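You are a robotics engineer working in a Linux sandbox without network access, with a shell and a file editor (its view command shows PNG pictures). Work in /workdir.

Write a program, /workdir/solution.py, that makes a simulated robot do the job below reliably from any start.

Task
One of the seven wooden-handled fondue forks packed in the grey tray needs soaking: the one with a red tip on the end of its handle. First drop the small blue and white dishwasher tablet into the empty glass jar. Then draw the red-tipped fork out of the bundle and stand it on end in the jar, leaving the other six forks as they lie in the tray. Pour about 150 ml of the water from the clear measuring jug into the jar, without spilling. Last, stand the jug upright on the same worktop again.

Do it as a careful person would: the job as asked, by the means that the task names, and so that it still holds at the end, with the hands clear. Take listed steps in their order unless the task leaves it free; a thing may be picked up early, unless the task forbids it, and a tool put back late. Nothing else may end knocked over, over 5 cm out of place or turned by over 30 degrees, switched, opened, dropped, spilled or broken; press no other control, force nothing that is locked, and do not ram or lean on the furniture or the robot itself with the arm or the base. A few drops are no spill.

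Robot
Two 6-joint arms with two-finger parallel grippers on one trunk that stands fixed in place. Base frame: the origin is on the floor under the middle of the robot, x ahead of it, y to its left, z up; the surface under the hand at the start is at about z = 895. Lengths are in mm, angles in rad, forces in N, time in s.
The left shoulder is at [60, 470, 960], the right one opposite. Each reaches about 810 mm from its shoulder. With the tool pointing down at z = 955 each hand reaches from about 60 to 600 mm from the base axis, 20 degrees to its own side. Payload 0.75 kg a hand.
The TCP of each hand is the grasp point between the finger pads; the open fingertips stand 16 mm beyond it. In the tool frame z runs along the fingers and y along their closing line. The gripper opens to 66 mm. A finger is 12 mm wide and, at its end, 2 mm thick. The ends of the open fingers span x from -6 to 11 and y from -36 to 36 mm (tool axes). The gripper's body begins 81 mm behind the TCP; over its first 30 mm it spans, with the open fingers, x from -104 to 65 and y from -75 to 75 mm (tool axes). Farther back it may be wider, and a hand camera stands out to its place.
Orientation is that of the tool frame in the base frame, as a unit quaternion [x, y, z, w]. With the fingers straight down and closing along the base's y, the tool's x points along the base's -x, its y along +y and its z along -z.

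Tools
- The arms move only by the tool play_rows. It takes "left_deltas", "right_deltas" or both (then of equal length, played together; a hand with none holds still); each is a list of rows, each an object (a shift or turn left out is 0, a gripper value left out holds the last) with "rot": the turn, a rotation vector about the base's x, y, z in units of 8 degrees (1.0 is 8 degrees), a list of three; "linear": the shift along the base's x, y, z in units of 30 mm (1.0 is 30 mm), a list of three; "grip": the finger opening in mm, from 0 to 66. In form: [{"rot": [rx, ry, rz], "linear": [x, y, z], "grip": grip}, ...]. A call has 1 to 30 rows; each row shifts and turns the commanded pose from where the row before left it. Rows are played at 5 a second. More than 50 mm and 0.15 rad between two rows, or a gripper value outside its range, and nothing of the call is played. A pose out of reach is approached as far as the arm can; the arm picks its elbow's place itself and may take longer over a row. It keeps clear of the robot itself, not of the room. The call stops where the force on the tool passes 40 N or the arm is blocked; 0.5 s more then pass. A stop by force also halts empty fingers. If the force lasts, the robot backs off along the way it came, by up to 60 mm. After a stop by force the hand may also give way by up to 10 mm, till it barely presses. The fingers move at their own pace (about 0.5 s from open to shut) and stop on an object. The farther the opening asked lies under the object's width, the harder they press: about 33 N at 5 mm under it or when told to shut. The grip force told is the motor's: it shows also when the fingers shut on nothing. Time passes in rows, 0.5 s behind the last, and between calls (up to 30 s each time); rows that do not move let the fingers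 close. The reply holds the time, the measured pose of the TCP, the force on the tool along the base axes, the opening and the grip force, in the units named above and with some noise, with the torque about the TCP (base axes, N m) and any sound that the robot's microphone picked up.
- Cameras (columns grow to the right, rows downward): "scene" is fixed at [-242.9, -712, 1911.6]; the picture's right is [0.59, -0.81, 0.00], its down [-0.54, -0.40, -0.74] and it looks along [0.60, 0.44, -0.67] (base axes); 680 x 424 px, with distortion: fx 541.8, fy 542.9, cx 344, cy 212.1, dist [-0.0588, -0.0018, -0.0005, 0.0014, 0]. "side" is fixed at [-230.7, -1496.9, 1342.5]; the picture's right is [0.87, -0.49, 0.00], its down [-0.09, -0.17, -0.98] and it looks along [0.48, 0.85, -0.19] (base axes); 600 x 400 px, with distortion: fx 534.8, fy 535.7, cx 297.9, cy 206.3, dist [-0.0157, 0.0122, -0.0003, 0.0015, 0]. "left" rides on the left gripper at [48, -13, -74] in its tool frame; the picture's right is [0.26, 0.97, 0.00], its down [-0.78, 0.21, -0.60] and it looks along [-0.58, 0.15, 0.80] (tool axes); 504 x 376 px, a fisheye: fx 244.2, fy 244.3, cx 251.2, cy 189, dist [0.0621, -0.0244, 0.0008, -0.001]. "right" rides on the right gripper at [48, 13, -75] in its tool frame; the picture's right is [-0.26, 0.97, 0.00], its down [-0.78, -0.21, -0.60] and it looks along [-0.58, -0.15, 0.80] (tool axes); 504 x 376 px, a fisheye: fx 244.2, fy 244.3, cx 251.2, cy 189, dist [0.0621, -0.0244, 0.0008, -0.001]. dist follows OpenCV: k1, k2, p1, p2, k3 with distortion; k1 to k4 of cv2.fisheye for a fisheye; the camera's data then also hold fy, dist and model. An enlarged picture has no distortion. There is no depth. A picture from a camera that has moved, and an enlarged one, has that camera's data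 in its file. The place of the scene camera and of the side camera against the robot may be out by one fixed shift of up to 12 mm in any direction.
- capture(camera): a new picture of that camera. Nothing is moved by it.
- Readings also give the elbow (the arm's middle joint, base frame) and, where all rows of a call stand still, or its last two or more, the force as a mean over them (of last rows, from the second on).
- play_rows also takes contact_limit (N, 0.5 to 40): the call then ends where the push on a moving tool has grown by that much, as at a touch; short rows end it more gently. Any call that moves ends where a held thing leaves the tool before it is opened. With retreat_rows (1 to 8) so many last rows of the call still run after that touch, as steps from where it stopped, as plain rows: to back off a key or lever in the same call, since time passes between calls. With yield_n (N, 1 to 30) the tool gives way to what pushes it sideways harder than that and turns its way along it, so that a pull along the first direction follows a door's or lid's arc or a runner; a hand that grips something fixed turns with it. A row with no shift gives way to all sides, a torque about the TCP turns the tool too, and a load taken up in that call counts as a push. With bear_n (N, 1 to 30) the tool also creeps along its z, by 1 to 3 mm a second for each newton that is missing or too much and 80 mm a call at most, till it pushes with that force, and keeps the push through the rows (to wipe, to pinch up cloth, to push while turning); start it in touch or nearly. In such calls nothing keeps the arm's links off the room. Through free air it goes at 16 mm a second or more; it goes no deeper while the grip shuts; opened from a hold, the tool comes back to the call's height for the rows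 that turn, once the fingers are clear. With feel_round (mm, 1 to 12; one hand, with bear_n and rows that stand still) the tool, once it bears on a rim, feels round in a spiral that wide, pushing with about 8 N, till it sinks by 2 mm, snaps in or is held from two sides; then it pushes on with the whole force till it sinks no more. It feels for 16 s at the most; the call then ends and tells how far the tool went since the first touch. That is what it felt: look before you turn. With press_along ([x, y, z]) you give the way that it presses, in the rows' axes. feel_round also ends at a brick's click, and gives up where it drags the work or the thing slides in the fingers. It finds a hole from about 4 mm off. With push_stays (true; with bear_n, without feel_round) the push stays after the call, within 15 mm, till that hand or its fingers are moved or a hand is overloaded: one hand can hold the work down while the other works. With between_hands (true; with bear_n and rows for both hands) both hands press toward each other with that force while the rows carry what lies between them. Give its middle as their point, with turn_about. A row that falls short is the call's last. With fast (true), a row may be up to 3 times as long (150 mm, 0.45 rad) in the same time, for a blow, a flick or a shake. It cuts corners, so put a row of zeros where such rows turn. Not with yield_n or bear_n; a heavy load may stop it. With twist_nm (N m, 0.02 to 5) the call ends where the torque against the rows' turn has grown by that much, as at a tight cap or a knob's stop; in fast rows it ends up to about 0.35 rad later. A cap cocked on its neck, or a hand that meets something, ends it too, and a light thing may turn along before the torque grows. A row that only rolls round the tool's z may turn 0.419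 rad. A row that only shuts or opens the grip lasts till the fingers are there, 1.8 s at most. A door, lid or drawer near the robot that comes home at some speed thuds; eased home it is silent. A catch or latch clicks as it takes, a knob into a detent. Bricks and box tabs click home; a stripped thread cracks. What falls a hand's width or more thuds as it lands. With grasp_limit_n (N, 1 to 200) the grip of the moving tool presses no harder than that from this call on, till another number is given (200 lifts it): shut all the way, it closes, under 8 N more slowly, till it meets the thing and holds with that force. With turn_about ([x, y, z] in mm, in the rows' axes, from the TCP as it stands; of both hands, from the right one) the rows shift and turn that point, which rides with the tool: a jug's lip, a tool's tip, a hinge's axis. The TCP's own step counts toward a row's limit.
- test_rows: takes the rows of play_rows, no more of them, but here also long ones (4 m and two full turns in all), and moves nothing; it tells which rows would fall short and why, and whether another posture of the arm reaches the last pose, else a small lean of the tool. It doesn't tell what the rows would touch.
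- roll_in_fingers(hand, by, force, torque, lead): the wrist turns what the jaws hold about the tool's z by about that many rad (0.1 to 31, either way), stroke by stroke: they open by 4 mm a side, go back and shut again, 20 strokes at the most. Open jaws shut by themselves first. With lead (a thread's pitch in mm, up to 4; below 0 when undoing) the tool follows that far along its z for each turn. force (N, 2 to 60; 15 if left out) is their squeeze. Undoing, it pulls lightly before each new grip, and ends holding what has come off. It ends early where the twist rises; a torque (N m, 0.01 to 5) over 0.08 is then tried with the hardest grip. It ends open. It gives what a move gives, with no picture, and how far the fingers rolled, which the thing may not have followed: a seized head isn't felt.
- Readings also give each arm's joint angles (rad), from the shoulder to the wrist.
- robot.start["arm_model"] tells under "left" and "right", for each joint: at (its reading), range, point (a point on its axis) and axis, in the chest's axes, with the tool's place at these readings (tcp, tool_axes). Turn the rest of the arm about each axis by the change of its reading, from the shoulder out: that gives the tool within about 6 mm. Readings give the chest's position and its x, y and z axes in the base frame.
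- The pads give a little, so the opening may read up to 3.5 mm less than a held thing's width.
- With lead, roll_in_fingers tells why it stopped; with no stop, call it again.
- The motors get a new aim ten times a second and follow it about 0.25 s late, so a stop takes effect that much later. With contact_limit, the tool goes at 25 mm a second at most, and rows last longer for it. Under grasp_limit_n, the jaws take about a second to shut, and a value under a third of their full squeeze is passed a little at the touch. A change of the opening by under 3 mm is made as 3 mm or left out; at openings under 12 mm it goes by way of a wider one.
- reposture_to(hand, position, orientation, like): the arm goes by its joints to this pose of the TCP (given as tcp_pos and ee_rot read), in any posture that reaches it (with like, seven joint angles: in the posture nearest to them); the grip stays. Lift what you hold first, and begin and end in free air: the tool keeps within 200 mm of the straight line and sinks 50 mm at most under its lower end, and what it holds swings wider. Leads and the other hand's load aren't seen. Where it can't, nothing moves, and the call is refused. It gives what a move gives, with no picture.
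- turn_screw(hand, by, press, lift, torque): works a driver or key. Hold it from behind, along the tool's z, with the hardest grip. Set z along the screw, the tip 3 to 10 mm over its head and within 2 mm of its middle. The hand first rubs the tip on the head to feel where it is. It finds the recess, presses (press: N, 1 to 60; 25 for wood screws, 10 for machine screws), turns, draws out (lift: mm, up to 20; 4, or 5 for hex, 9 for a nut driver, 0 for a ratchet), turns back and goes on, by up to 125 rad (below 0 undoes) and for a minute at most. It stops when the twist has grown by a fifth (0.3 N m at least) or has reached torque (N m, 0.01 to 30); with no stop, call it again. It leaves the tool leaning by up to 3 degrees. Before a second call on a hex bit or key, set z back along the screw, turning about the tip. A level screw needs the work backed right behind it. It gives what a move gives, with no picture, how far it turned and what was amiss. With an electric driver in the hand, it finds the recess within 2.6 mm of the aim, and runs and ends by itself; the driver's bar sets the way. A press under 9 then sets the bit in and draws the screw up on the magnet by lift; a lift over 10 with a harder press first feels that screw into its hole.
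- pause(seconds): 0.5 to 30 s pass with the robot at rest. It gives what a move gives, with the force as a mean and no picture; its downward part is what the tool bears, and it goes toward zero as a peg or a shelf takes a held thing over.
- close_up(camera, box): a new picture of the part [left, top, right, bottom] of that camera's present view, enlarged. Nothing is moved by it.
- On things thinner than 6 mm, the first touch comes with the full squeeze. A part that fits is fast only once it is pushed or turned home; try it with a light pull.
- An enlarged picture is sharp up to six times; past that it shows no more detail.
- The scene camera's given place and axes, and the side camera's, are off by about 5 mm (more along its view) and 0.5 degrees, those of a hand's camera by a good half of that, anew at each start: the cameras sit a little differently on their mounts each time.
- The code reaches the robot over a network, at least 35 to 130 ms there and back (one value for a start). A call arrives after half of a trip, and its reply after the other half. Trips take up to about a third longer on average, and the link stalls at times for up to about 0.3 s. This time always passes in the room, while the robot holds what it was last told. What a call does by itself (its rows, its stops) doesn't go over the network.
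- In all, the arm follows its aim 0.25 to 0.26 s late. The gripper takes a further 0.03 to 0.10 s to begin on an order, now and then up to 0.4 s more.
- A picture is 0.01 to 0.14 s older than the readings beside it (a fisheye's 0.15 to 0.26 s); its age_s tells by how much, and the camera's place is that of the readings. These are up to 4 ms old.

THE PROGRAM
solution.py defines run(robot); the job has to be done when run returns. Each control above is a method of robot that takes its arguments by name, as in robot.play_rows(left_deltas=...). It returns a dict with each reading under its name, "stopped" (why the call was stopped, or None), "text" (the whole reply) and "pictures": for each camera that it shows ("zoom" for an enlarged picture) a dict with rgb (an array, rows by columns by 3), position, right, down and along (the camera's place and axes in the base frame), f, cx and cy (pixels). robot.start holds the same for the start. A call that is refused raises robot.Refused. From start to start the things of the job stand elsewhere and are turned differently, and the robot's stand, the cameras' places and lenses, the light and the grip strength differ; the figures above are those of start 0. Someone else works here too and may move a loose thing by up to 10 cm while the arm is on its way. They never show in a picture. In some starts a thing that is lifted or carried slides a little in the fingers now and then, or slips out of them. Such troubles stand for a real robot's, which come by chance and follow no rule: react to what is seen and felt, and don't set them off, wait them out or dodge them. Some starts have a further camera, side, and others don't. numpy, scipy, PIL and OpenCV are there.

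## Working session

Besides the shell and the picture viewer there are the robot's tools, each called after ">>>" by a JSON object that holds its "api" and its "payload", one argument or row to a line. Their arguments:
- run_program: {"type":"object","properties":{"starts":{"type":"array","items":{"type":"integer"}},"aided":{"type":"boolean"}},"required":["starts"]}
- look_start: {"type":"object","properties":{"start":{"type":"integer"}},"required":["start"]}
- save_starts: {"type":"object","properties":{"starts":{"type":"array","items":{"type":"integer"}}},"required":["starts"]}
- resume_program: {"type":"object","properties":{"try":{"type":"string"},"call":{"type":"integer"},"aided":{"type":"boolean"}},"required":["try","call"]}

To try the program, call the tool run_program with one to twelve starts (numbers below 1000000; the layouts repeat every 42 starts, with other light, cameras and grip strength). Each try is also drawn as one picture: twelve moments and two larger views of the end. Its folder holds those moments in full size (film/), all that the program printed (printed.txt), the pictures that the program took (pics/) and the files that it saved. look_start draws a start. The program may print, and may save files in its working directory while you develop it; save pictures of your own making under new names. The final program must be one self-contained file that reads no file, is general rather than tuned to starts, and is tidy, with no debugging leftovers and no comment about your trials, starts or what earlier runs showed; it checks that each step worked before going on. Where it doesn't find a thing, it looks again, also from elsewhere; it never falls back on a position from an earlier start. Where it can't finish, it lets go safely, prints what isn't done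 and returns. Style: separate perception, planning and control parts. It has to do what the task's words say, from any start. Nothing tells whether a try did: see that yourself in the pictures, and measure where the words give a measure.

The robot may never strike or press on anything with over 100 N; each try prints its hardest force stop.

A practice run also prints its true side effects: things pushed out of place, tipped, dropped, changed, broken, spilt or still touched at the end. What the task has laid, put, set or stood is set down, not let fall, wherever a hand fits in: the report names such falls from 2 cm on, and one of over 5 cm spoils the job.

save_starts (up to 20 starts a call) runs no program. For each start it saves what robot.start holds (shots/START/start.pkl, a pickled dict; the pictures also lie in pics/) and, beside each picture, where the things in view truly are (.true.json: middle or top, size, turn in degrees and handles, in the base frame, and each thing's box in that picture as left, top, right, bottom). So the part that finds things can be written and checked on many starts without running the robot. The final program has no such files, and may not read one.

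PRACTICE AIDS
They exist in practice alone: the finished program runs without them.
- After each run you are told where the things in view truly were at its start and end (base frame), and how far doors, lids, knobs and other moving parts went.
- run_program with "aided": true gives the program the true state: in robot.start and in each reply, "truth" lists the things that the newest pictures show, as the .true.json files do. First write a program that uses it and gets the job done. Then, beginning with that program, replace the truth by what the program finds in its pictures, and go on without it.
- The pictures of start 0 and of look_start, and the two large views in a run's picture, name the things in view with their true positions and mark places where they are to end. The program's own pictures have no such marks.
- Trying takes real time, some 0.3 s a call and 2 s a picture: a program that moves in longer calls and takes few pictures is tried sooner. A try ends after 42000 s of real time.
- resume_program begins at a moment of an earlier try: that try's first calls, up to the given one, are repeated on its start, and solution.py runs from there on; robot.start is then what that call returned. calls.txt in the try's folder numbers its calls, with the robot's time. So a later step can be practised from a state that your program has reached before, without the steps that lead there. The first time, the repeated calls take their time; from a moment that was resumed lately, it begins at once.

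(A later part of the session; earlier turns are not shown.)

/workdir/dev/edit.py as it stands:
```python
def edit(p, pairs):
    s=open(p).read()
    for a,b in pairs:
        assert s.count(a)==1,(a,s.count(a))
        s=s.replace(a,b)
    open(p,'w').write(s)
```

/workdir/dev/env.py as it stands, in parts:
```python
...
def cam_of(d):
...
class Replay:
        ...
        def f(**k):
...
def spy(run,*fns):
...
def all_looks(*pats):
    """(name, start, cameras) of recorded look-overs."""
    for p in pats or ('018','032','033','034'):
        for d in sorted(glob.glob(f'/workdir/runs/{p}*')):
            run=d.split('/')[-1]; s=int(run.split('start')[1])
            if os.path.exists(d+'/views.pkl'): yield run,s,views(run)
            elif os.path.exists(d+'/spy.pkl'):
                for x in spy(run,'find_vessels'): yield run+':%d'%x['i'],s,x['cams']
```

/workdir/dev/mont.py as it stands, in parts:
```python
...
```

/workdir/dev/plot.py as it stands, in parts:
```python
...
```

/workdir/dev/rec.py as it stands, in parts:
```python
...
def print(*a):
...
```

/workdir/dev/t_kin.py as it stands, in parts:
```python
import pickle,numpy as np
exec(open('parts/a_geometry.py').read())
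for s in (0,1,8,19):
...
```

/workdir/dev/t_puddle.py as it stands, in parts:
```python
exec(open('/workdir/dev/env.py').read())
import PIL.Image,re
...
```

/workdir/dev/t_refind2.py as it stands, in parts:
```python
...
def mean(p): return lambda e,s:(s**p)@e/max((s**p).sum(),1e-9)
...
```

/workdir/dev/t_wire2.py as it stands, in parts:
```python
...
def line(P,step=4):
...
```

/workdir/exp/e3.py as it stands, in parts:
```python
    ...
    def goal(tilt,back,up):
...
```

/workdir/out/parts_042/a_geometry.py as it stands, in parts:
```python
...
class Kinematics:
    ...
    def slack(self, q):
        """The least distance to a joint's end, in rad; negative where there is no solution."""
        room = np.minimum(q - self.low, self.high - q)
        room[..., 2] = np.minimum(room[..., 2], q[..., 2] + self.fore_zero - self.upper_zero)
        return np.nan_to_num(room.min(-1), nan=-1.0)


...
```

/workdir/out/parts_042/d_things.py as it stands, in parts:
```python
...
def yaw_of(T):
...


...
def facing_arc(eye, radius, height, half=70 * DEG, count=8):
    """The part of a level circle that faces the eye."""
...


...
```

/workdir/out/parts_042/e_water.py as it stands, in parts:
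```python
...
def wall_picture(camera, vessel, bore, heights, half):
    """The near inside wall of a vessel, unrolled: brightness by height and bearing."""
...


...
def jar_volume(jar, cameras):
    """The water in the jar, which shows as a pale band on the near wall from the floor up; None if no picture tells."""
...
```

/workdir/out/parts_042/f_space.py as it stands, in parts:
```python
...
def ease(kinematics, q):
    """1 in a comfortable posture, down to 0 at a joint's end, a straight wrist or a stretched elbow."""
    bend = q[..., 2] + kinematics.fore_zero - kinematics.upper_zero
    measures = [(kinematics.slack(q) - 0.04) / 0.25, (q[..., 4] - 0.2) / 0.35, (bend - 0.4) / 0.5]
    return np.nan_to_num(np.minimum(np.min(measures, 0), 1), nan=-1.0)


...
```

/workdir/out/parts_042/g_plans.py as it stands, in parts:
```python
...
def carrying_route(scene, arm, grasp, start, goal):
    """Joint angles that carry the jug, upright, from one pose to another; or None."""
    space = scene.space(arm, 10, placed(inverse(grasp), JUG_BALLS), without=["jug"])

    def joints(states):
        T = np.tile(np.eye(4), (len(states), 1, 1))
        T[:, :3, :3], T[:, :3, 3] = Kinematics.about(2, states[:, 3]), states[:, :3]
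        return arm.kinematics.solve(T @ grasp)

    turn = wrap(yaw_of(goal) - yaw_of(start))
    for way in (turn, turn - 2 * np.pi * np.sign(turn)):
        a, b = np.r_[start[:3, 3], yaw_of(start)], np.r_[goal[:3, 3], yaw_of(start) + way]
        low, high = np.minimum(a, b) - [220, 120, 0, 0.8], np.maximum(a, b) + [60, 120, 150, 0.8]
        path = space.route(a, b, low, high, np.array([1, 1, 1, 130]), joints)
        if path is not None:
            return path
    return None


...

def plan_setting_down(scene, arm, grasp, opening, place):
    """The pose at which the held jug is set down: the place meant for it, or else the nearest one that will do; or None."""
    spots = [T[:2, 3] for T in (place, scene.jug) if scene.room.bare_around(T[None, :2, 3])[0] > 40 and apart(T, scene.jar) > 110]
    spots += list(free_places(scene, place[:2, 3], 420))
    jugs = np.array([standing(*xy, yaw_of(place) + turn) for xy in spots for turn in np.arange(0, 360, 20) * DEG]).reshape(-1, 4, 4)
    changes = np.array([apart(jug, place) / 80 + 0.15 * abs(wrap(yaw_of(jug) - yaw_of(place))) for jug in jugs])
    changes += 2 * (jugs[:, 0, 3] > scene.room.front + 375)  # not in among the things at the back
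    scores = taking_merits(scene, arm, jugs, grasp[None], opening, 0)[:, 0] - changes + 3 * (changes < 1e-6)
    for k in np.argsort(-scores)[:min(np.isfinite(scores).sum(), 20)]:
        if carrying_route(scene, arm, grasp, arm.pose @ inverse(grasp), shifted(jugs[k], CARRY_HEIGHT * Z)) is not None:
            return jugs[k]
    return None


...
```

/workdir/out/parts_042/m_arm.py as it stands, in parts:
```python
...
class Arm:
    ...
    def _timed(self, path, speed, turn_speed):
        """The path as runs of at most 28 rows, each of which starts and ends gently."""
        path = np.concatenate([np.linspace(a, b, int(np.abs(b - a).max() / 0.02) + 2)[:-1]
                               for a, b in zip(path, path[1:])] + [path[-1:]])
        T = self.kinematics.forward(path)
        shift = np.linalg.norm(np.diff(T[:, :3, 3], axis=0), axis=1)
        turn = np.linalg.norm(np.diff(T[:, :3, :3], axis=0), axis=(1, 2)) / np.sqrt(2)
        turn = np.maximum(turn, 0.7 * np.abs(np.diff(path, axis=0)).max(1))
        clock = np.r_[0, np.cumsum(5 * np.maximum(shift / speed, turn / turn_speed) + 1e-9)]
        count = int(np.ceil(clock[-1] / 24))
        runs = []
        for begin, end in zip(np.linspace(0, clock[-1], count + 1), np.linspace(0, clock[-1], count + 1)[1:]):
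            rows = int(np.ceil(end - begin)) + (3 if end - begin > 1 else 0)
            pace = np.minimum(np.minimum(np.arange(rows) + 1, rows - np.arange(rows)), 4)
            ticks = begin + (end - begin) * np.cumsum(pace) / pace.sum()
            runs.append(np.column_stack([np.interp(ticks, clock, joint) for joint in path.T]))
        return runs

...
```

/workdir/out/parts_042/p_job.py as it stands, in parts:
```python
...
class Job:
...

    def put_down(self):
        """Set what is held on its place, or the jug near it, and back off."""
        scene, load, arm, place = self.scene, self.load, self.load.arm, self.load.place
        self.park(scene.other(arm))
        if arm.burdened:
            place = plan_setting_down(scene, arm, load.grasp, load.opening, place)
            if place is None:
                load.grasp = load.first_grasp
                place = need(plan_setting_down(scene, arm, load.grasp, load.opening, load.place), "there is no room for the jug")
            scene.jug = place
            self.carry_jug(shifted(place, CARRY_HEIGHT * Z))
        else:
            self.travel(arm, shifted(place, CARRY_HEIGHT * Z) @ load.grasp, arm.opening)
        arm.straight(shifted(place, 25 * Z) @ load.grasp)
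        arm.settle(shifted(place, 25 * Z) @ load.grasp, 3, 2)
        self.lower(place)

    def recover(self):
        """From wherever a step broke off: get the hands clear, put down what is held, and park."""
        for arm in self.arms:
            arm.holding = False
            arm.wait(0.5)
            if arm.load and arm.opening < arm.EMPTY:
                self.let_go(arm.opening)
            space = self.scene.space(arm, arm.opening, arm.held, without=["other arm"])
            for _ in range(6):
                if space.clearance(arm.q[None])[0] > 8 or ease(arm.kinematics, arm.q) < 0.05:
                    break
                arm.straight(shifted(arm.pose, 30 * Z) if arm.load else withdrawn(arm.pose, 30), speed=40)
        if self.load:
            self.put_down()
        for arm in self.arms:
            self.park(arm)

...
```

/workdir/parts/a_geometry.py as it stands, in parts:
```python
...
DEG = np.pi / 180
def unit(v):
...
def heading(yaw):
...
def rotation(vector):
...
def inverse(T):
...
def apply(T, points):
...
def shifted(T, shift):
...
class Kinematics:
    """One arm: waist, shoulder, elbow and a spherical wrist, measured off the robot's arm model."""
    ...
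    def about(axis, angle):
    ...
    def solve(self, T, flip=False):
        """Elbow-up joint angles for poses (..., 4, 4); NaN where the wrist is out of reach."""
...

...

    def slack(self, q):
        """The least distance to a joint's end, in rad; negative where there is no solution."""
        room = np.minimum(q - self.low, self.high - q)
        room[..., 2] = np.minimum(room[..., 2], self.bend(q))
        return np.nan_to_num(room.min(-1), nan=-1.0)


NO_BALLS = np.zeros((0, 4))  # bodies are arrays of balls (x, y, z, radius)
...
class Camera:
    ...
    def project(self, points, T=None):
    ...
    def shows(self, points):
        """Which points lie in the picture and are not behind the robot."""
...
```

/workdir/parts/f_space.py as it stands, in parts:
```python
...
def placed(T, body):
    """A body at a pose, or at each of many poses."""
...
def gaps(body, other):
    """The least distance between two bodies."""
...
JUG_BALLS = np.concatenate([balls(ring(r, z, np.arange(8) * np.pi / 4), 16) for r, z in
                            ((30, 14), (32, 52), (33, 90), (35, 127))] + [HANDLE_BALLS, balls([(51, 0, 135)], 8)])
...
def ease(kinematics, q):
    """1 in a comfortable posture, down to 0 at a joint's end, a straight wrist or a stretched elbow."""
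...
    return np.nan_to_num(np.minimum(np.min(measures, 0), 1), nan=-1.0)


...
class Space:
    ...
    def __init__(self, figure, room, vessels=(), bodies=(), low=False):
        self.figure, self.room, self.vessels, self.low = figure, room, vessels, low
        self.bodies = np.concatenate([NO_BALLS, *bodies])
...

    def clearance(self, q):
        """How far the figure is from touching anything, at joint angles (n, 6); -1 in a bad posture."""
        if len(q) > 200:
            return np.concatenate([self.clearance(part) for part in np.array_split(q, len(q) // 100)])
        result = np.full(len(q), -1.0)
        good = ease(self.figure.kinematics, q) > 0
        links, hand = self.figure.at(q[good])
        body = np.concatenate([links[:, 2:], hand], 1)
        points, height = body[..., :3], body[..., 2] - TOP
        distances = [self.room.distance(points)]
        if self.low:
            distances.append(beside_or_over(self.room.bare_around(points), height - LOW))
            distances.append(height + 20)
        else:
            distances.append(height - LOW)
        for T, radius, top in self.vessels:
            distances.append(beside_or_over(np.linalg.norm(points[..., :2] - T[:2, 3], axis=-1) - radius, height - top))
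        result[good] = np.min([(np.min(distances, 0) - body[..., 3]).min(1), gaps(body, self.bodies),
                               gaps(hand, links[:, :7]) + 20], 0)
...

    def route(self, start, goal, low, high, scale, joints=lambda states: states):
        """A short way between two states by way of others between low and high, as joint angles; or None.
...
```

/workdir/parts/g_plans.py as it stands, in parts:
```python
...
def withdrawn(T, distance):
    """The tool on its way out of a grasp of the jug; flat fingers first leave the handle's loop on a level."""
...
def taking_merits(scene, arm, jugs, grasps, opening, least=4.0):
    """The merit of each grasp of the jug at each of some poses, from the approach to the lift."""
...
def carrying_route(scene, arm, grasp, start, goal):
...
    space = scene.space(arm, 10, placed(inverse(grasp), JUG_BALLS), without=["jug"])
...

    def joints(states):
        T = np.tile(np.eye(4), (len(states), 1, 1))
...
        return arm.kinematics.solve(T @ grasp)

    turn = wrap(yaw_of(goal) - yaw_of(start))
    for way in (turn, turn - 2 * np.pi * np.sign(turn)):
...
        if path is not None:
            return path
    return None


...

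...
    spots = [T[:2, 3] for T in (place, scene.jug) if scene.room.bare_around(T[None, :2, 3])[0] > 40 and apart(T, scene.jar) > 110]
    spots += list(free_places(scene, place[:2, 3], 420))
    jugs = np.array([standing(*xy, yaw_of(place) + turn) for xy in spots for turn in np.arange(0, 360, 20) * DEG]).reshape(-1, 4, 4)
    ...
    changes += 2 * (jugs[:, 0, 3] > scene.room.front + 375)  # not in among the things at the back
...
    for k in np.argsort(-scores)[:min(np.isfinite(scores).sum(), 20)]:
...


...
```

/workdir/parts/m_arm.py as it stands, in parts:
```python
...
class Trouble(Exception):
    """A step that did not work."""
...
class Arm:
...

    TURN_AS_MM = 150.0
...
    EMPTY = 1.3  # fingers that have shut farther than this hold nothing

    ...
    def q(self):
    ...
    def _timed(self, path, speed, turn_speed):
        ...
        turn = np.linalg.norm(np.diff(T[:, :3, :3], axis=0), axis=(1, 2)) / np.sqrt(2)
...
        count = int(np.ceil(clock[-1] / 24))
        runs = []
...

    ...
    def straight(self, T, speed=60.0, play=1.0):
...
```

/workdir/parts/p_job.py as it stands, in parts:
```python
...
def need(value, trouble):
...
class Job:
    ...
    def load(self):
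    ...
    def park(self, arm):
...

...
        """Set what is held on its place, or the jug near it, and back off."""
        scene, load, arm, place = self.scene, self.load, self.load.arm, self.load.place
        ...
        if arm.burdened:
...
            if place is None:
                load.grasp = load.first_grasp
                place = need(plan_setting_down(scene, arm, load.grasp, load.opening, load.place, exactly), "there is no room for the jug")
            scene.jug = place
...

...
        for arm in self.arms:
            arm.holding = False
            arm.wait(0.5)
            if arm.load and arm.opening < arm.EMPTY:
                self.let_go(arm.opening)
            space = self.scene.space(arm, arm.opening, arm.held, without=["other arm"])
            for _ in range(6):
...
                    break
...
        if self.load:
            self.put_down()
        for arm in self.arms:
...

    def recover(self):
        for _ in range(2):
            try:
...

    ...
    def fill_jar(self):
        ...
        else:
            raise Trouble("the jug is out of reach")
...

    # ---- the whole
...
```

View /workdir/out/m.png

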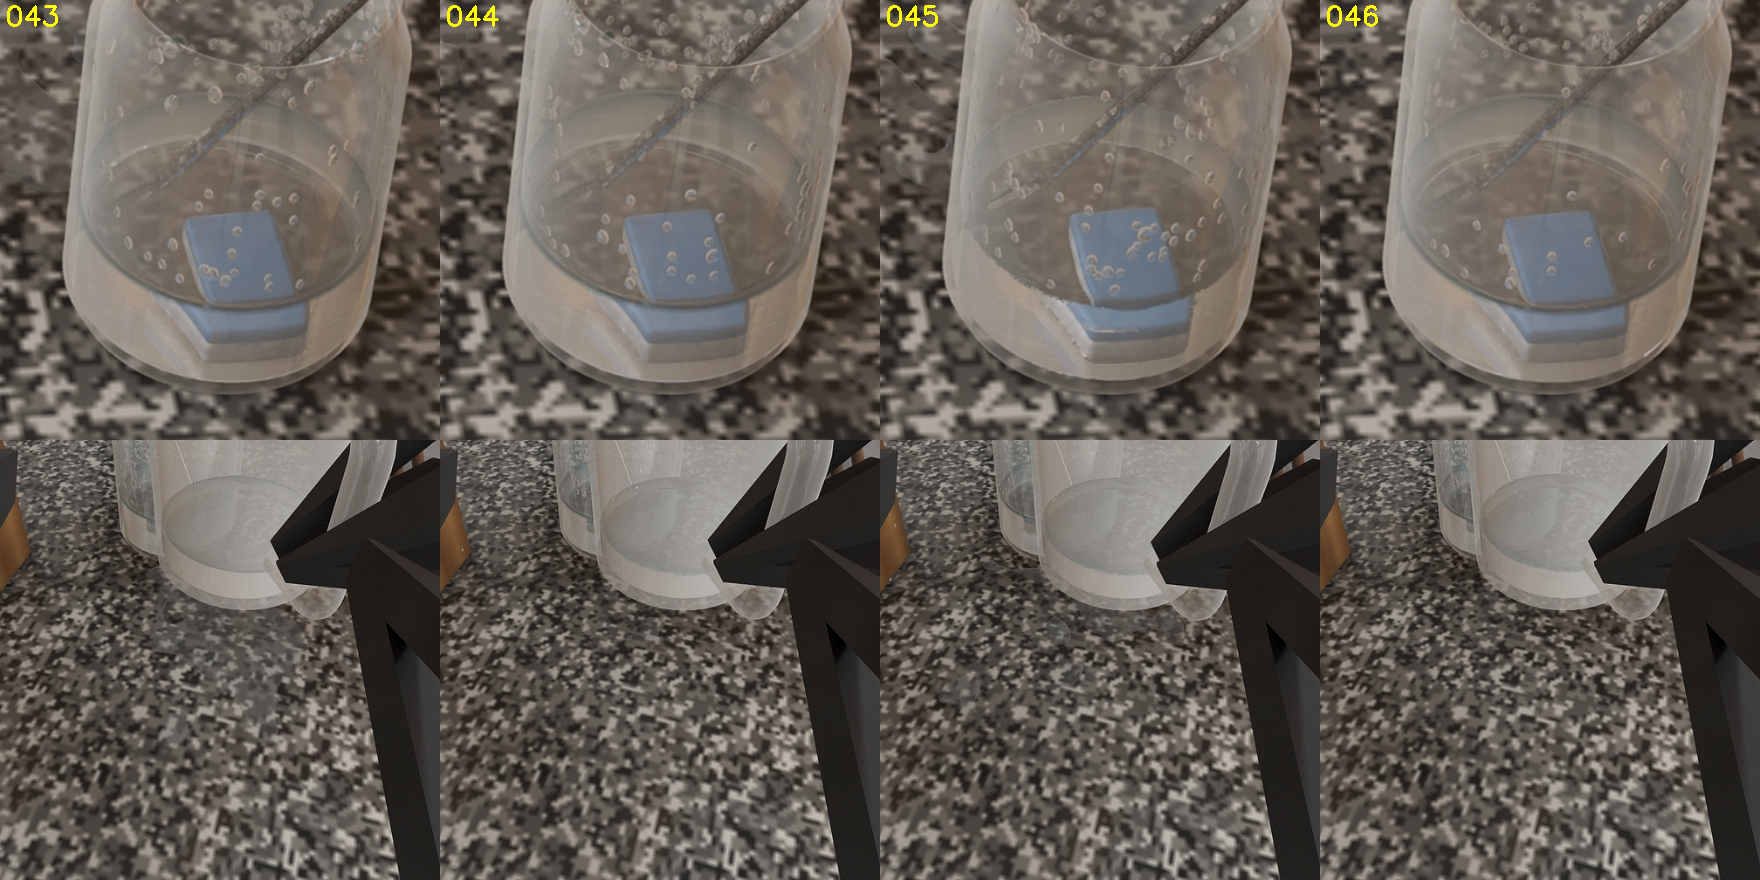

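```bash
cd /workdir && export OMP_NUM_THREADS=1 && python3 - <<'E'
import sys; sys.path.insert(0,'dev')
from edit import edit
edit('parts/m_arm.py',[
('''    TURN_AS_MM = 150.0
''','''    TURN_AS_MM = 150.0
    JOINT_SPEED = 0.85
'''),
('''        turn = np.maximum(turn, 0.7 * np.abs(np.diff(path, axis=0)).max(1))
        clock = np.r_[0, np.cumsum(5 * np.maximum(shift / speed, turn / turn_speed) + 1e-9)]
''','''        seconds = np.max([shift / speed, turn / turn_speed, np.abs(np.diff(path, axis=0)).max(1) / self.JOINT_SPEED], 0)
        clock = np.r_[0, np.cumsum(5 * seconds + 1e-9)]
''')])
edit('parts/a_geometry.py',[
('''    def slack(self, q):
''','''    def bend(self, q):
        """How far the elbow is from being straight."""
        return q[..., 2] + self.fore_zero - self.upper_zero

    def slack(self, q):
'''),
("np.minimum(room[..., 2], q[..., 2] + self.fore_zero - self.upper_zero)","np.minimum(room[..., 2], self.bend(q))")])
edit('parts/f_space.py',[
('''    bend = q[..., 2] + kinematics.fore_zero - kinematics.upper_zero
    measures = [(kinematics.slack(q) - 0.04) / 0.25, (q[..., 4] - 0.2) / 0.35, (bend - 0.4) / 0.5]
''','''    measures = [(kinematics.slack(q) - 0.04) / 0.25, (q[..., 4] - 0.2) / 0.35, (kinematics.bend(q) - 0.4) / 0.5]
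'''),
('''        self.bodies = np.concatenate([NO_BALLS, *bodies])
''','''        self.bodies = np.concatenate([NO_BALLS, *bodies])
        self.heavy = False  # under a heavy load, a stretched elbow is shunned like an obstacle: its friction would stop the arm
'''),
('''                               gaps(hand, links[:, :7]) + 20], 0)
        return result
''','''                               gaps(hand, links[:, :7]) + 20], 0)
        return np.fmin(result, 150 * (self.figure.kinematics.bend(q) - 0.4)) if self.heavy else result
''')])
edit('parts/g_plans.py',[
('''    """Joint angles that carry the jug, upright, from one pose to another; or None."""
    space = scene.space(arm, 10, placed(inverse(grasp), JUG_BALLS), without=["jug"])

    def joints(states):
        T = np.tile(np.eye(4), (len(states), 1, 1))
        T[:, :3, :3], T[:, :3, 3] = Kinematics.about(2, states[:, 3]), states[:, :3]
        return arm.kinematics.solve(T @ grasp)
''','''    """Joint angles that carry the jug from one pose to an upright one, righting it on the way; or None."""
    space = scene.space(arm, 10, placed(inverse(grasp), JUG_BALLS), without=["jug"])
    space.heavy = True
    lean = Rotation.from_matrix(rotation(-yaw_of(start) * Z) @ start[:3, :3]).as_rotvec()
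    tilt = min(np.linalg.norm(lean), 15 * DEG)

    def joints(states):
        T = np.tile(np.eye(4), (len(states), 1, 1))
        T[:, :3, :3] = Kinematics.about(2, states[:, 3]) @ Rotation.from_rotvec(states[:, 4:] * unit(lean)).as_matrix()
        T[:, :3, 3] = states[:, :3]
        return arm.kinematics.solve(T @ grasp)
'''),
('''        a, b = np.r_[start[:3, 3], yaw_of(start)], np.r_[goal[:3, 3], yaw_of(start) + way]
        low, high = np.minimum(a, b) - [220, 120, 0, 0.8], np.maximum(a, b) + [60, 120, 150, 0.8]
        path = space.route(a, b, low, high, np.array([1, 1, 1, 130]), joints)
''','''        a, b = np.r_[start[:3, 3], yaw_of(start), tilt], np.r_[goal[:3, 3], yaw_of(start) + way, 0]
        low, high = np.minimum(a, b) - [220, 120, 0, 0.8, 0], np.maximum(a, b) + [60, 120, 150, 0.8, 0]
        path = space.route(a, b, low, high, np.array([1, 1, 1, 130, 200]), joints)
'''),
('''def plan_setting_down(scene, arm, grasp, opening, place):
    """The pose at which the held jug is set down: the place meant for it, or else the nearest one that will do; or None."""''',
'''def plan_setting_down(scene, arm, grasp, opening, place, exactly):
    """The pose at which the held jug is set down: near a place, or exactly on it if that is wished and will do; or None."""'''),
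("    scores = taking_merits(scene, arm, jugs, grasp[None], opening, 0)[:, 0] - changes + 3 * (changes < 1e-6)",
 "    scores = 2 * taking_merits(scene, arm, jugs, grasp[None], opening, 0)[:, 0] - changes + 5 * exactly * (changes < 1e-6)")])
edit('parts/p_job.py',[
('''    def put_down(self):
''','''    def put_down(self, exactly=False):
'''),
('''            place = plan_setting_down(scene, arm, load.grasp, load.opening, place)
''','''            place = plan_setting_down(scene, arm, load.grasp, load.opening, place, exactly)
'''),
('''need(plan_setting_down(scene, arm, load.grasp, load.opening, load.place), "there''','''need(plan_setting_down(scene, arm, load.grasp, load.opening, load.place, exactly), "there'''),
('''    def recover(self):
        """From wherever a step broke off: get the hands clear, put down what is held, and park."""
''','''    def clear_hands(self):
        """From wherever a step broke off: draw the hands out, put down what is held, and park."""
'''),
('''                if space.clearance(arm.q[None])[0] > 8 or ease(arm.kinematics, arm.q) < 0.05:
                    break
                arm.straight(shifted(arm.pose, 30 * Z) if arm.load else withdrawn(arm.pose, 30), speed=40)
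''','''                out = shifted(arm.pose, 30 * Z) if arm.load else withdrawn(arm.pose, 30)
                if space.clearance(arm.q[None])[0] > 8 or ease(arm.kinematics, arm.kinematics.solve(out)) < 0.05:
                    break
                arm.straight(out, speed=40)
'''),
('''        for arm in self.arms:
            self.park(arm)

    # ---- looking
''','''        for arm in self.arms:
            self.park(arm)

    def recover(self):
        for _ in range(2):
            try:
                return self.clear_hands()
            except Trouble as mishap:
                print(f"While clearing the hands: {mishap}.")
        return self.clear_hands()

    # ---- looking
'''),
('''            raise Trouble("the jug is out of reach")
        self.put_down()
''','''            raise Trouble("the jug is out of reach")
        self.put_down(exactly=bool(restaging))
''')])
E
grep -n "def unit" -A4 parts/a_geometry.py; cat parts/e_water.py
```

```text
18:def unit(v):
19-    v = np.asarray(v, float)
20-    return v / np.linalg.norm(v, axis=-1, keepdims=True)
21-
22-


# ======================================================================================
# Perception: the water. Levels are heights over a vessel's foot, volumes are in ml.
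# ======================================================================================

JUG_SLICES = np.arange(4.25, JUG_HEIGHT, 0.5)  # the heights of thin layers of the jug's inside


def jug_bore(height):
    return 39 + 5 * np.asarray(height) / JUG_HEIGHT


def jug_volume(level):
    return np.interp(level, JUG_SLICES + 0.25, np.cumsum(np.pi * jug_bore(JUG_SLICES) ** 2 * 0.5e-3))


def brim_tilt(volume):
    """The tilt at which so much water in the jug just reaches its lip."""
    tilts, r = np.arange(88, 4, -1) * DEG, jug_bore(JUG_SLICES)
    chord = np.clip((jug_bore(JUG_HEIGHT) - (JUG_HEIGHT - JUG_SLICES) / np.tan(tilts)[:, None]) / r, -1, 1)
    kept = (r ** 2 * (np.arccos(chord) - chord * np.sqrt(1 - chord ** 2))).sum(1) * 0.5e-3
    return np.interp(volume, kept, tilts)


def wall_picture(camera, vessel, bore, heights, half):
    """The near inside wall of a vessel, unrolled: brightness by height and bearing."""
    eye = apply(inverse(vessel), camera.position)
    angles = np.arctan2(eye[1], eye[0]) + np.linspace(-half, half, 101)
    pixels = camera.project(apply(vessel, ring(bore(heights)[:, None], heights[:, None], angles)))
    return np.log(sample(camera.rgb, pixels).mean(-1) + 10)


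def jug_levels(jug, cameras):
    """The level in the standing jug, where its wall turns darker upward, from each picture that shows it."""
    heights, levels = np.arange(10, 125, 0.5), []
    for camera in cameras:
        if not camera.sees(camera.project(apply(jug, jug_body_outline(apply(inverse(jug), camera.position))))).all():
            continue
        T, evidence = fit_thing(jug_body_outline, jug, [camera], (1, 1, 0), 0, (3, 2))
        wall = wall_picture(camera, T, jug_bore, heights, 50 * DEG)
        step = np.median(-ndimage.gaussian_filter1d(wall, 2, axis=0, order=1), 1)
        if evidence > SURE and step.max() > 0.008:
            def surface(numbers, _):
                return apply(T, strokes(ring(jug_bore(numbers[0]), numbers[0], np.linspace(0, 2 * np.pi, 37))))
            levels.append(fit_outline(surface, [camera], [heights[np.argmax(step)]], [2], (2, 1.5), 2.0)[0][0])
    print("      levels", np.round(levels, 1).tolist())  #DBG
    return levels


def jar_volume(jar, cameras):
    """The water in the jar, which shows as a pale band on the near wall from the floor up; None if no picture tells."""
    heights, bands = np.arange(-4, 60, 0.25), []
    for camera in cameras:
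        if camera.shows(apply(jar, facing_arc(apply(inverse(jar), camera.position), JAR_BORE, 20, 45 * DEG).mean(1))).all():
            wall = wall_picture(camera, jar, lambda h: np.full_like(h, JAR_BORE), heights, 45 * DEG)
            step = np.median(ndimage.gaussian_filter1d(wall, 3, axis=0, order=1), 1)
            floor, level = np.argmax(step * (heights < 13)), np.argmin(step * (heights > 15))
            bands.append((min(step[floor], -step[level]), heights[level] - heights[floor]))
    print("      bands", np.round(bands, 3).tolist())  #DBG
    contrast, depth = max(bands, default=(0, 0))
    return (np.pi * JAR_BORE ** 2 * depth - TABLET_SIZE.prod()) / 1000 if contrast > 0.008 else None
```

```bash
cd /workdir && export OMP_NUM_THREADS=1 && python3 - <<'E'
exec(open('/workdir/dev/env.py').read())
import PIL.Image
rows=[]
for run in ('042_start1084','042_start1085'):
    S=list(spy(run,'find_vessels')); row=[]
    for x in (S[-1],):
        jar,jug=x['res']
        for T in (jug,jar):
          cs=[c for c in x['cams'] if c.shows(apply(T,[[0,0,0],[0,0,60]])).all()]
          cs=sorted(cs,key=lambda c:-c.focal[0]/np.linalg.norm(c.position-T[:3,3])*(1-abs(unit(c.position-T[:3,3])[2]))**0.7)[:2]
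          for c in cs:
            p=c.project(apply(T,25*Z)); r=int(c.focal[0]/np.linalg.norm(c.position-T[:3,3])*70)
            im=cv2.getRectSubPix(c.rgb,(2*r,2*r),tuple(map(float,p))); k=400/(2*r); im=np.ascontiguousarray(cv2.resize(im,(400,400),interpolation=cv2.INTER_CUBIC).clip(0,255).astype(np.uint8))
            az=np.arctan2(*(c.position-T[:3,3])[1::-1])
            for z in range(0,50,10):
                q=(c.project(T[:3,3]+44*heading(az)+z*Z)-p)*k+200; cv2.line(im,(int(q[0])-6,int(q[1])),(int(q[0])+6,int(q[1])),(255,0,0),1); cv2.putText(im,str(z),(int(q[0])+8,int(q[1])+4),0,0.4,(255,255,0),1)
            row.append(im)
    rows.append(np.hstack(row))
PIL.Image.fromarray(np.vstack(rows)).save('out/m.png')
E
grep -A12 "read tilt" runs/042_start1085/log.txt | cut -c1-150;  grep "in the jar\|water " runs/042_start1083/log.txt runs/042_start1163/log.txt | tail -30 | grep -v found | cut -c1-150
```

```text
   read tilt 82.4 of 82.9 lip [-8.5 -5.9 14.8]
      bands [[0.03, 31.75], [0.007, 31.5]]
   in the jar 146
      held 1.46 1 [-1 -5  4 -1  0 -1] tilt 0.8
   put down [507. -23.] 0.4
      tablet shares [0.92, 0.92, 0.88, 0.42, 0.88, 0.75, 1.0, 0.75, 0.54]
      wood [16. 16. 15.]
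      standing votes 5.95 rival 3.99 14
      levels [14.7, 14.8, 13.5, 14.6, 14.4, 13.7, 13.8]
   found [None, [483.0, 139.0], [462.0, 132.0], [509.0, -26.0]] 7 in jar True True water 51
Done: the tablet and the fork are in the jar, with about 143 ml of water.
runs/042_start1083/log.txt:   water 211 ready 59.0 [370]
runs/042_start1083/log.txt:   in the jar 143
runs/042_start1083/log.txt:Done: the tablet and the fork are in the jar, with about 140 ml of water.
runs/042_start1163/log.txt:   water 226 ready 58.0 [325]
runs/042_start1163/log.txt:   in the jar 158
runs/042_start1163/log.txt:Done: the tablet and the fork are in the jar, with about 152 ml of water.
```

View /workdir/out/m.png

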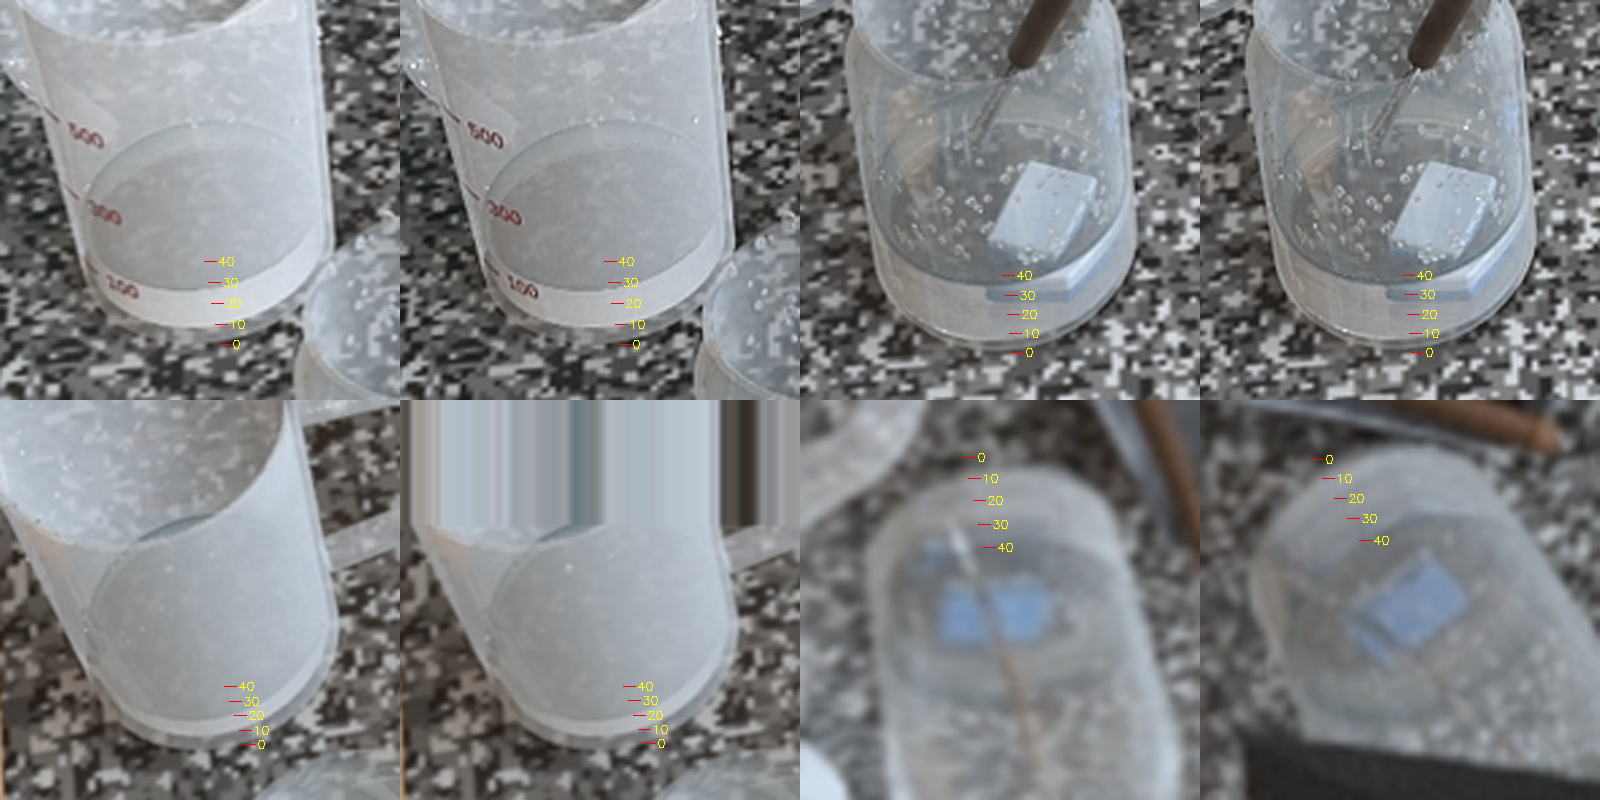

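```bash
cd /workdir && export OMP_NUM_THREADS=1 && cat > dev/t_amount.py <<'E'
exec(open('/workdir/dev/env.py').read())
import re,io,contextlib
for d in sorted(sum([glob.glob('runs/%s*'%p) for p in sys.argv[1:]],[])):
    try: txt=open(d+'/log.txt').read()
    except: continue
    if 'Done' not in txt: continue
    run=d[5:]; x=list(spy(run,'find_vessels'))[-1]; jar=x['res'][0]; out=[]
    for c in x['cams']:
        if c.fisheye and 0: continue
        with contextlib.redirect_stdout(io.StringIO()) as f: v=jar_volume(jar,[c])
        if v is not None: out.append(('f' if c.fisheye else 'z')+'%d'%v)
    print(run,'full',re.findall(r'water (\d+) ready',txt),'dip',re.findall(r'in the jar (\d+)\n',txt),re.findall(r'bands (.*)',txt),'jug',re.findall(r'about (\d+)',txt),'end',' '.join(out),flush=True)
E
python3 dev/t_amount.py 039 040 041 042; python3 - <<'E'
exec(open('/workdir/dev/env.py').read())
import PIL.Image
x=list(spy('042_start1084','jar_volume'))[0]; row=[]
T=x['args'][0]
for c in x['cams']:
            p=c.project(apply(T,25*Z)); r=int(c.focal[0]/np.linalg.norm(c.position-T[:3,3])*60)
            im=cv2.getRectSubPix(c.rgb,(2*r,2*r),tuple(map(float,p))); k=600/(2*r); im=np.ascontiguousarray(cv2.resize(im,(600,600),interpolation=cv2.INTER_CUBIC).clip(0,255).astype(np.uint8))
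            az=np.arctan2(*(c.position-T[:3,3])[1::-1])
            for z in range(0,50,10):
                q=(c.project(T[:3,3]+40*heading(az)+z*Z)-p)*k+300; cv2.line(im,(int(q[0])-6,int(q[1])),(int(q[0])+6,int(q[1])),(255,0,0),1); cv2.putText(im,str(z),(int(q[0])+8,int(q[1])+4),0,0.4,(255,255,0),1)
            row.append(im)
PIL.Image.fromarray(np.hstack(row)).save('out/m.png')
E
```

```text
039_start1064 full ['218'] dip ['146'] ['[[0.035, 31.75]]'] jug ['145'] end z162 z141 z161 z161 f167 f164 f140 f152
039_start1066 full ['230'] dip ['149'] ['[[0.034, 32.25]]'] jug ['139'] end z165 f146 f170 f156
039_start1067 full ['234'] dip ['150'] ['[[0.027, 32.5], [0.018, 32.25]]'] jug ['142'] end z149 z145 f145 f167 f157 f147 f164 f161
039_start1070 full ['224'] dip ['143'] ['[[0.033, 31.0]]'] jug ['144'] end z147 z146 f165 f166 f165
039_start1152 full ['227'] dip ['135', '155'] ['[[0.035, 29.5]]', '[[0.035, 33.5]]'] jug ['172'] end f154 f155 f160 f165 f165
040_start1071 full ['199'] dip ['170'] ['[[0.029, 36.5], [0.024, 34.5]]'] jug ['143'] end z160 f165 f143 f146 f143 f142
040_start1072 full ['202'] dip ['152'] ['[[0.029, 32.75]]'] jug ['147'] end z150 z149 z150 z149 f151 f151
040_start1073 full ['225'] dip ['148'] ['[[0.042, 32.0], [0.006, 31.75]]'] jug ['146'] end f147 f150
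040_start1074 full ['238'] dip ['148'] ['[[0.034, 32.0]]'] jug ['142'] end f145 f140 f143
040_start1153 full ['235'] dip ['162'] ['[[0.043, 34.75]]'] jug ['153'] end z156 z159 f156
041_start1076 full ['215'] dip ['141'] ['[[0.018, 30.75]]'] jug ['142'] end z166 z166 f140 f170 f172 f138
041_start1077 full ['219'] dip ['143'] ['[[0.034, 31.0], [0.013, 31.75]]'] jug ['144'] end z161 z162 f147 f140 f167
041_start1078 full ['251'] dip ['168'] ['[[0.028, 36.0], [0.001, 56.25]]'] jug ['162'] end z182 z181 f253 f167 f185
041_start1080 full ['194'] dip ['143'] ['[[0.026, 31.0]]'] jug ['150'] end z169 f166 f166
041_start1081 full ['213'] dip ['165'] ['[[0.033, 35.5], [0.006, 36.75]]'] jug ['161'] end z181 f162 f160 f164
042_start1083 full ['211'] dip ['143'] ['[[0.026, 31.0], [0.014, 32.75]]'] jug ['140'] end z141 z164 f160 f147 f155
042_start1084 full ['219'] dip ['160'] ['[[0.035, 34.5], [0.035, 33.5]]'] jug ['129'] end z155 z154 f130 f159 f155 f156 f147 f138
042_start1085 full ['194'] dip ['146'] ['[[0.03, 31.75], [0.007, 31.5]]'] jug ['143'] end f162
042_start1159 full ['219'] dip ['136'] ['[[0.005, 19.0], [0.034, 29.75]]'] jug ['147'] end z136 z133 f159 f162 f137 f136 f136
042_start1163 full ['226'] dip ['158'] ['[[0.033, 34.0]]'] jug ['152'] end z152 f125 f159 f154
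```

View /workdir/out/m.png

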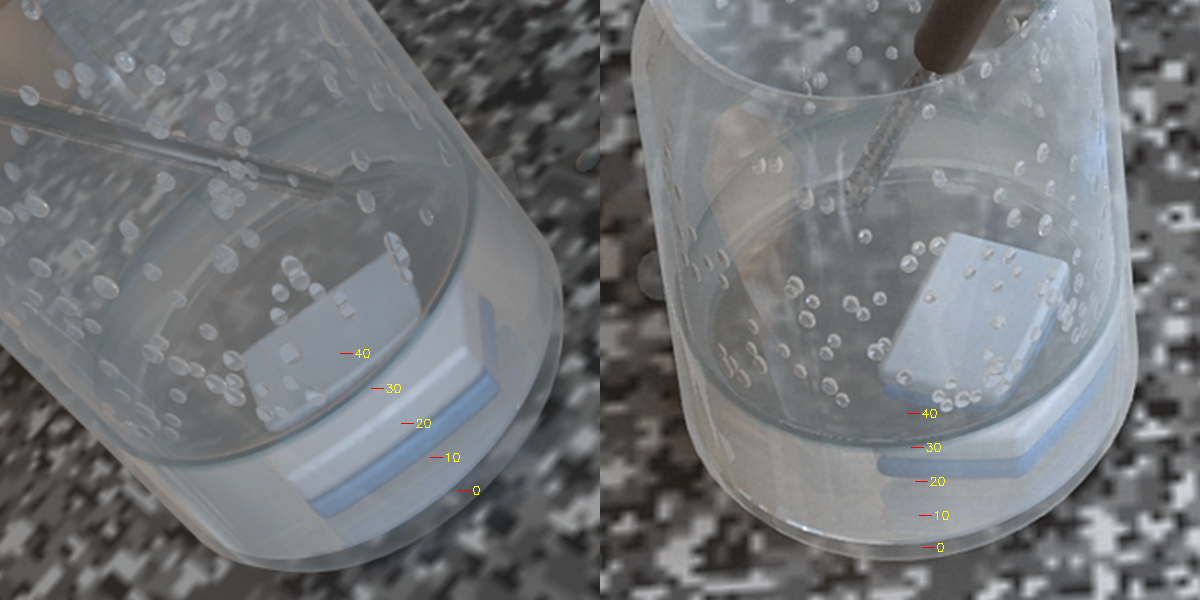

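```bash
cd /workdir && export OMP_NUM_THREADS=1 && cat > dev/t_band2.py <<'E'
exec(open('/workdir/dev/env.py').read())
import re
D=[]
for d in sorted(sum([glob.glob('runs/%s*'%p) for p in ('039','040','041','042')],[])):
    try: txt=open(d+'/log.txt').read()
    except: continue
    if 'Done' not in txt: continue
    run=d[5:]
    for x in spy(run,'jar_volume'): D.append((run,int(re.findall(r'about (\d+)',txt)[0]),x['args'][0],x['cams']))
pickle.dump([(a,b,c,[dict(k.__dict__,rgb=k.rgb.astype(np.uint8)) for k in cs]) for a,b,c,cs in D],open('out/dips.pkl','wb'))
heights=np.arange(-10,60,0.25)
for run,v,jar,cams in D:
    for c in cams:
        if c.shows(apply(jar, facing_arc(apply(inverse(jar), c.position), JAR_BORE, 20, 45 * DEG).mean(1))).all():
            wall = wall_picture(c, jar, lambda h: np.full_like(h, JAR_BORE), heights, 45 * DEG)
            step = np.median(ndimage.gaussian_filter1d(wall, 3, axis=0, order=1), 1)
            pk=[(heights[i],round(step[i],3)) for i in range(1,len(step)-1) if heights[i]<14 and step[i]>max(step[i-1],step[i+1],0.004)]
            lv=np.argmin(step*(heights>15)); el=np.arcsin(unit(c.position-jar[:3,3])[2])/DEG
            print(run[4:],v,'el %d'%el,[(float(a),float(b)) for a,b in pk],'level',heights[lv],round(step[lv],3))
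E
python3 dev/t_band2.py
```

```text
start1064 145 el 38 [(-6.75, 0.02500000037252903), (-1.25, 0.05299999937415123)] level 30.5 -0.035
start1066 139 el 48 [(-8.5, 0.004999999888241291), (-4.25, 0.017999999225139618), (0.25, 0.035999998450279236)] level 32.5 -0.034
start1067 142 el 38 [(-3.0, 0.050999999046325684), (2.0, 0.05400000140070915)] level 34.5 -0.027
start1067 142 el 60 [(-9.25, 0.00800000037997961), (-8.75, 0.00800000037997961), (-4.0, 0.03099999949336052), (-0.25, 0.01899999938905239)] level 32.25 -0.018
start1070 144 el 39 [(-1.5, 0.028999999165534973), (4.75, 0.050999999046325684)] level 35.75 -0.033
start1152 172 el 36 [(-8.75, 0.007000000216066837), (-1.25, 0.023000000044703484), (4.5, 0.04800000041723251)] level 34.0 -0.035
start1152 172 el 36 [(-9.0, 0.004999999888241291), (-1.25, 0.020999999716877937), (4.25, 0.04500000178813934)] level 37.75 -0.035
start1071 143 el 38 [(-3.0, 0.04899999871850014), (2.0, 0.04800000041723251)] level 33.5 -0.029
start1071 143 el 58 [(-4.25, 0.026000000536441803), (-3.25, 0.03999999910593033), (0.25, 0.019999999552965164)] level 31.5 -0.024
start1072 147 el 39 [(-2.75, 0.029999999329447746), (3.5, 0.04699999839067459)] level 36.25 -0.029
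start1073 146 el 39 [(-1.75, 0.03099999949336052), (-1.25, 0.03200000151991844), (2.5, 0.004000000189989805), (5.0, 0.04899999871850014)] level 37.0 -0.042
start1073 146 el 66 [(-8.75, 0.029999999329447746), (-8.0, 0.032999999821186066), (-1.0, 0.008999999612569809)] level 30.75 -0.006
start1074 142 el 38 [(-2.5, 0.012000000104308128), (2.0, 0.03500000014901161)] level 34.0 -0.034
start1153 153 el 38 [(-8.5, 0.004999999888241291), (-7.25, 0.006000000052154064), (-4.5, 0.004999999888241291), (-3.75, 0.009999999776482582), (-2.25, 0.006000000052154064), (2.25, 0.0430000014603138)] level 37.0 -0.048
start1076 142 el 39 [(-1.5, 0.05000000074505806), (4.5, 0.057999998331069946)] level 35.0 -0.017
start1077 144 el 29 [(0.0, 0.029999999329447746), (5.25, 0.061000000685453415)] level 36.25 -0.034
start1077 144 el 59 [(-4.75, 0.03799999877810478), (-1.5, 0.017999999225139618)] level 30.25 -0.013
start1078 162 el 36 [(-2.5, 0.03200000151991844), (2.5, 0.04699999839067459)] level 38.5 -0.028
start1078 162 el 59 [] level 58.25 -0.001
start1080 150 el 38 [(-1.25, 0.029999999329447746), (5.25, 0.061000000685453415)] level 37.0 -0.026
start1081 161 el 37 [(-6.25, 0.012000000104308128), (-1.25, 0.054999999701976776), (5.5, 0.004000000189989805)] level 34.25 -0.033
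start1081 161 el 48 [(-6.0, 0.008999999612569809), (-4.75, 0.014000000432133675), (-3.0, 0.004999999888241291), (-1.5, 0.00800000037997961)] level 35.25 -0.006
start1083 140 el 38 [(-6.0, 0.04500000178813934), (-0.75, 0.0689999982714653)] level 30.25 -0.026
start1083 140 el 45 [(-9.0, 0.006000000052154064), (-8.0, 0.006000000052154064), (-0.75, 0.014000000432133675), (0.25, 0.009999999776482582), (3.0, 0.006000000052154064), (3.75, 0.006000000052154064), (6.0, 0.01899999938905239), (8.5, 0.014000000432133675)] level 38.75 -0.014
start1084 129 el 39 [(-3.0, 0.04699999839067459), (2.25, 0.039000000804662704)] level 31.25 -0.035
start1084 129 el 50 [(-3.25, 0.052000001072883606), (1.75, 0.03700000047683716)] level 30.25 -0.035
start1085 143 el 39 [(-1.0, 0.04800000041723251), (3.5, 0.05700000002980232)] level 35.25 -0.03
start1085 143 el 65 [(-6.75, 0.013000000268220901), (-5.5, 0.029999999329447746), (-1.25, 0.007000000216066837)] level 30.25 -0.012
start1159 147 el 37 [(-8.0, 0.006000000052154064), (-2.75, 0.04100000113248825), (3.0, 0.05900000035762787)] level 22.0 -0.005
start1159 147 el 47 [(-2.0, 0.04800000041723251), (3.0, 0.05700000002980232)] level 32.75 -0.034
start1163 152 el 36 [(-5.25, 0.028999999165534973), (-0.5, 0.05299999937415123)] level 33.5 -0.033
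```

```bash
cd /workdir && export OMP_NUM_THREADS=1 && python3 - <<'E'
import sys; sys.path.insert(0,'dev')
from edit import edit
edit('parts/e_water.py',[
("    heights, bands = np.arange(-4, 60, 0.25), []","    heights, bands = np.arange(-8, 60, 0.25), []"),
('''            floor, level = np.argmax(step * (heights < 13)), np.argmin(step * (heights > 15))
''','''            rise = step * (heights < 11)
            edges = np.flatnonzero((rise == ndimage.maximum_filter1d(rise, 13)) & (rise >= 0.4 * rise.max()))
            floor, level = edges[-1], np.argmin(step * (heights > 15))  # the lower edge, if there are two, is the jar's foot
''')])
E
python3 - <<'E'
exec(open('/workdir/dev/env.py').read())
import io,contextlib
for run,v,jar,cams in pickle.load(open('out/dips.pkl','rb')):
    with contextlib.redirect_stdout(io.StringIO()) as f: r=jar_volume(jar,[cam_of(c) for c in cams])
    print(run,v,round(r),f.getvalue().strip())
E
(N=2 timeout 500 python3 dev/t_margin.py 32 29 9 25 0 19 18 37 > out/m_a.txt 2>&1 &) ; N=2 timeout 500 python3 dev/t_margin.py 33 35 41 4 13 21 15 8 28 > out/m_b.txt 2>&1; sleep 45; cat out/m_a.txt out/m_b.txt
```

```text
039_start1064 145 146 bands [[0.035, 31.75]]
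039_start1066 139 149 bands [[0.034, 32.25]]
039_start1067 142 150 bands [[0.027, 32.5], [0.018, 32.5]]
039_start1070 144 143 bands [[0.033, 31.0]]
039_start1152 172 135 bands [[0.035, 29.5]]
039_start1152 172 155 bands [[0.035, 33.5]]
040_start1071 143 145 bands [[0.029, 31.5], [0.02, 31.25]]
040_start1072 147 152 bands [[0.029, 32.75]]
040_start1073 146 148 bands [[0.042, 32.0], [0.006, 31.75]]
040_start1074 142 148 bands [[0.034, 32.0]]
040_start1153 153 162 bands [[0.043, 34.75]]
041_start1076 142 140 bands [[0.017, 30.5]]
041_start1077 144 143 bands [[0.034, 31.0], [0.013, 31.75]]
041_start1078 162 168 bands [[0.028, 36.0], [0.0, 51.0]]
041_start1080 150 146 bands [[0.026, 31.75]]
041_start1081 161 165 bands [[0.033, 35.5], [0.006, 36.75]]
042_start1083 140 143 bands [[0.026, 31.0], [0.014, 30.25]]
042_start1084 129 130 bands [[0.035, 29.0], [0.035, 28.5]]
042_start1085 143 146 bands [[0.03, 31.75], [0.012, 35.75]]
042_start1159 147 136 bands [[0.005, 19.0], [0.034, 29.75]]
042_start1163 152 158 bands [[0.033, 34.0]]
/workdir/parts/a_geometry.py:20: RuntimeWarning: invalid value encountered in divide
  return v / np.linalg.norm(v, axis=-1, keepdims=True)
32 [-30] rR-122/155,50>rH80,20 4.5 | [-30] rR47/130,50>lH90,30 4.0 28s
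29 [0] lH-75,35>lH-90,40 5.5 | [0] lH-80,30 3.9 12s
9 [-150] rH100,30>lH80,40 5.5 | [30] NOPOUR 33s
25 [60] rH-80,40 4.3 | [30] rH-80,40 3.8 15s
0 [-30] rR-97/-180,50>lH90,20 5.0 | [-60] rR72/155,50>lH80,20 4.8 27s
19 [-90] rR-72/-155,50>lH90,40 5.3 | [0] NOPOUR 29s
18 [30] rH80,40>rH90,40>rH90,40>NOPOUR | [-90] NOPOUR 19s
37 [30] rH75,35>lH-90,40 5.3 | [30] lH-80,40 4.1 13s
/workdir/parts/a_geometry.py:20: RuntimeWarning: invalid value encountered in divide
  return v / np.linalg.norm(v, axis=-1, keepdims=True)
33 [-90] rH-90,40>rH80,30 3.6 | [0] rH-80,40>lH-90,40 5.4 26s
35 [-60] lH-100,30>lH90,30 5.8 | [-90] rH-90,40>NOPOUR 24s
41 [-60] rR122/-155,50>lH80,20 4.2 | [-90] rR122/-155,50>lH80,20 3.7 35s
4 [-60] lR47/130,50>lH90,40 5.8 | [-90] rH-100,20>lH80,30 4.4 17s
13 [0] rH100,30 4.9 | [0] rH100,30 4.8 20s
21 [-120] rR-97/-180,50>lH90,20 5.8 | [-120] rR72/155,50>lH100,20 5.5 26s
15 [-120] rR-122/155,50>lH90,20 5.2 | [-120] rH100,30>lH90,20 5.2 16s
8 [-90] lH-100,30>lH80,20 5.6 | [-90] lH-90,30>NOPOUR 14s
28 [-60] rR47/130,50>lH90,30 4.9 | [-60] lH100,30 4.2 19s
```

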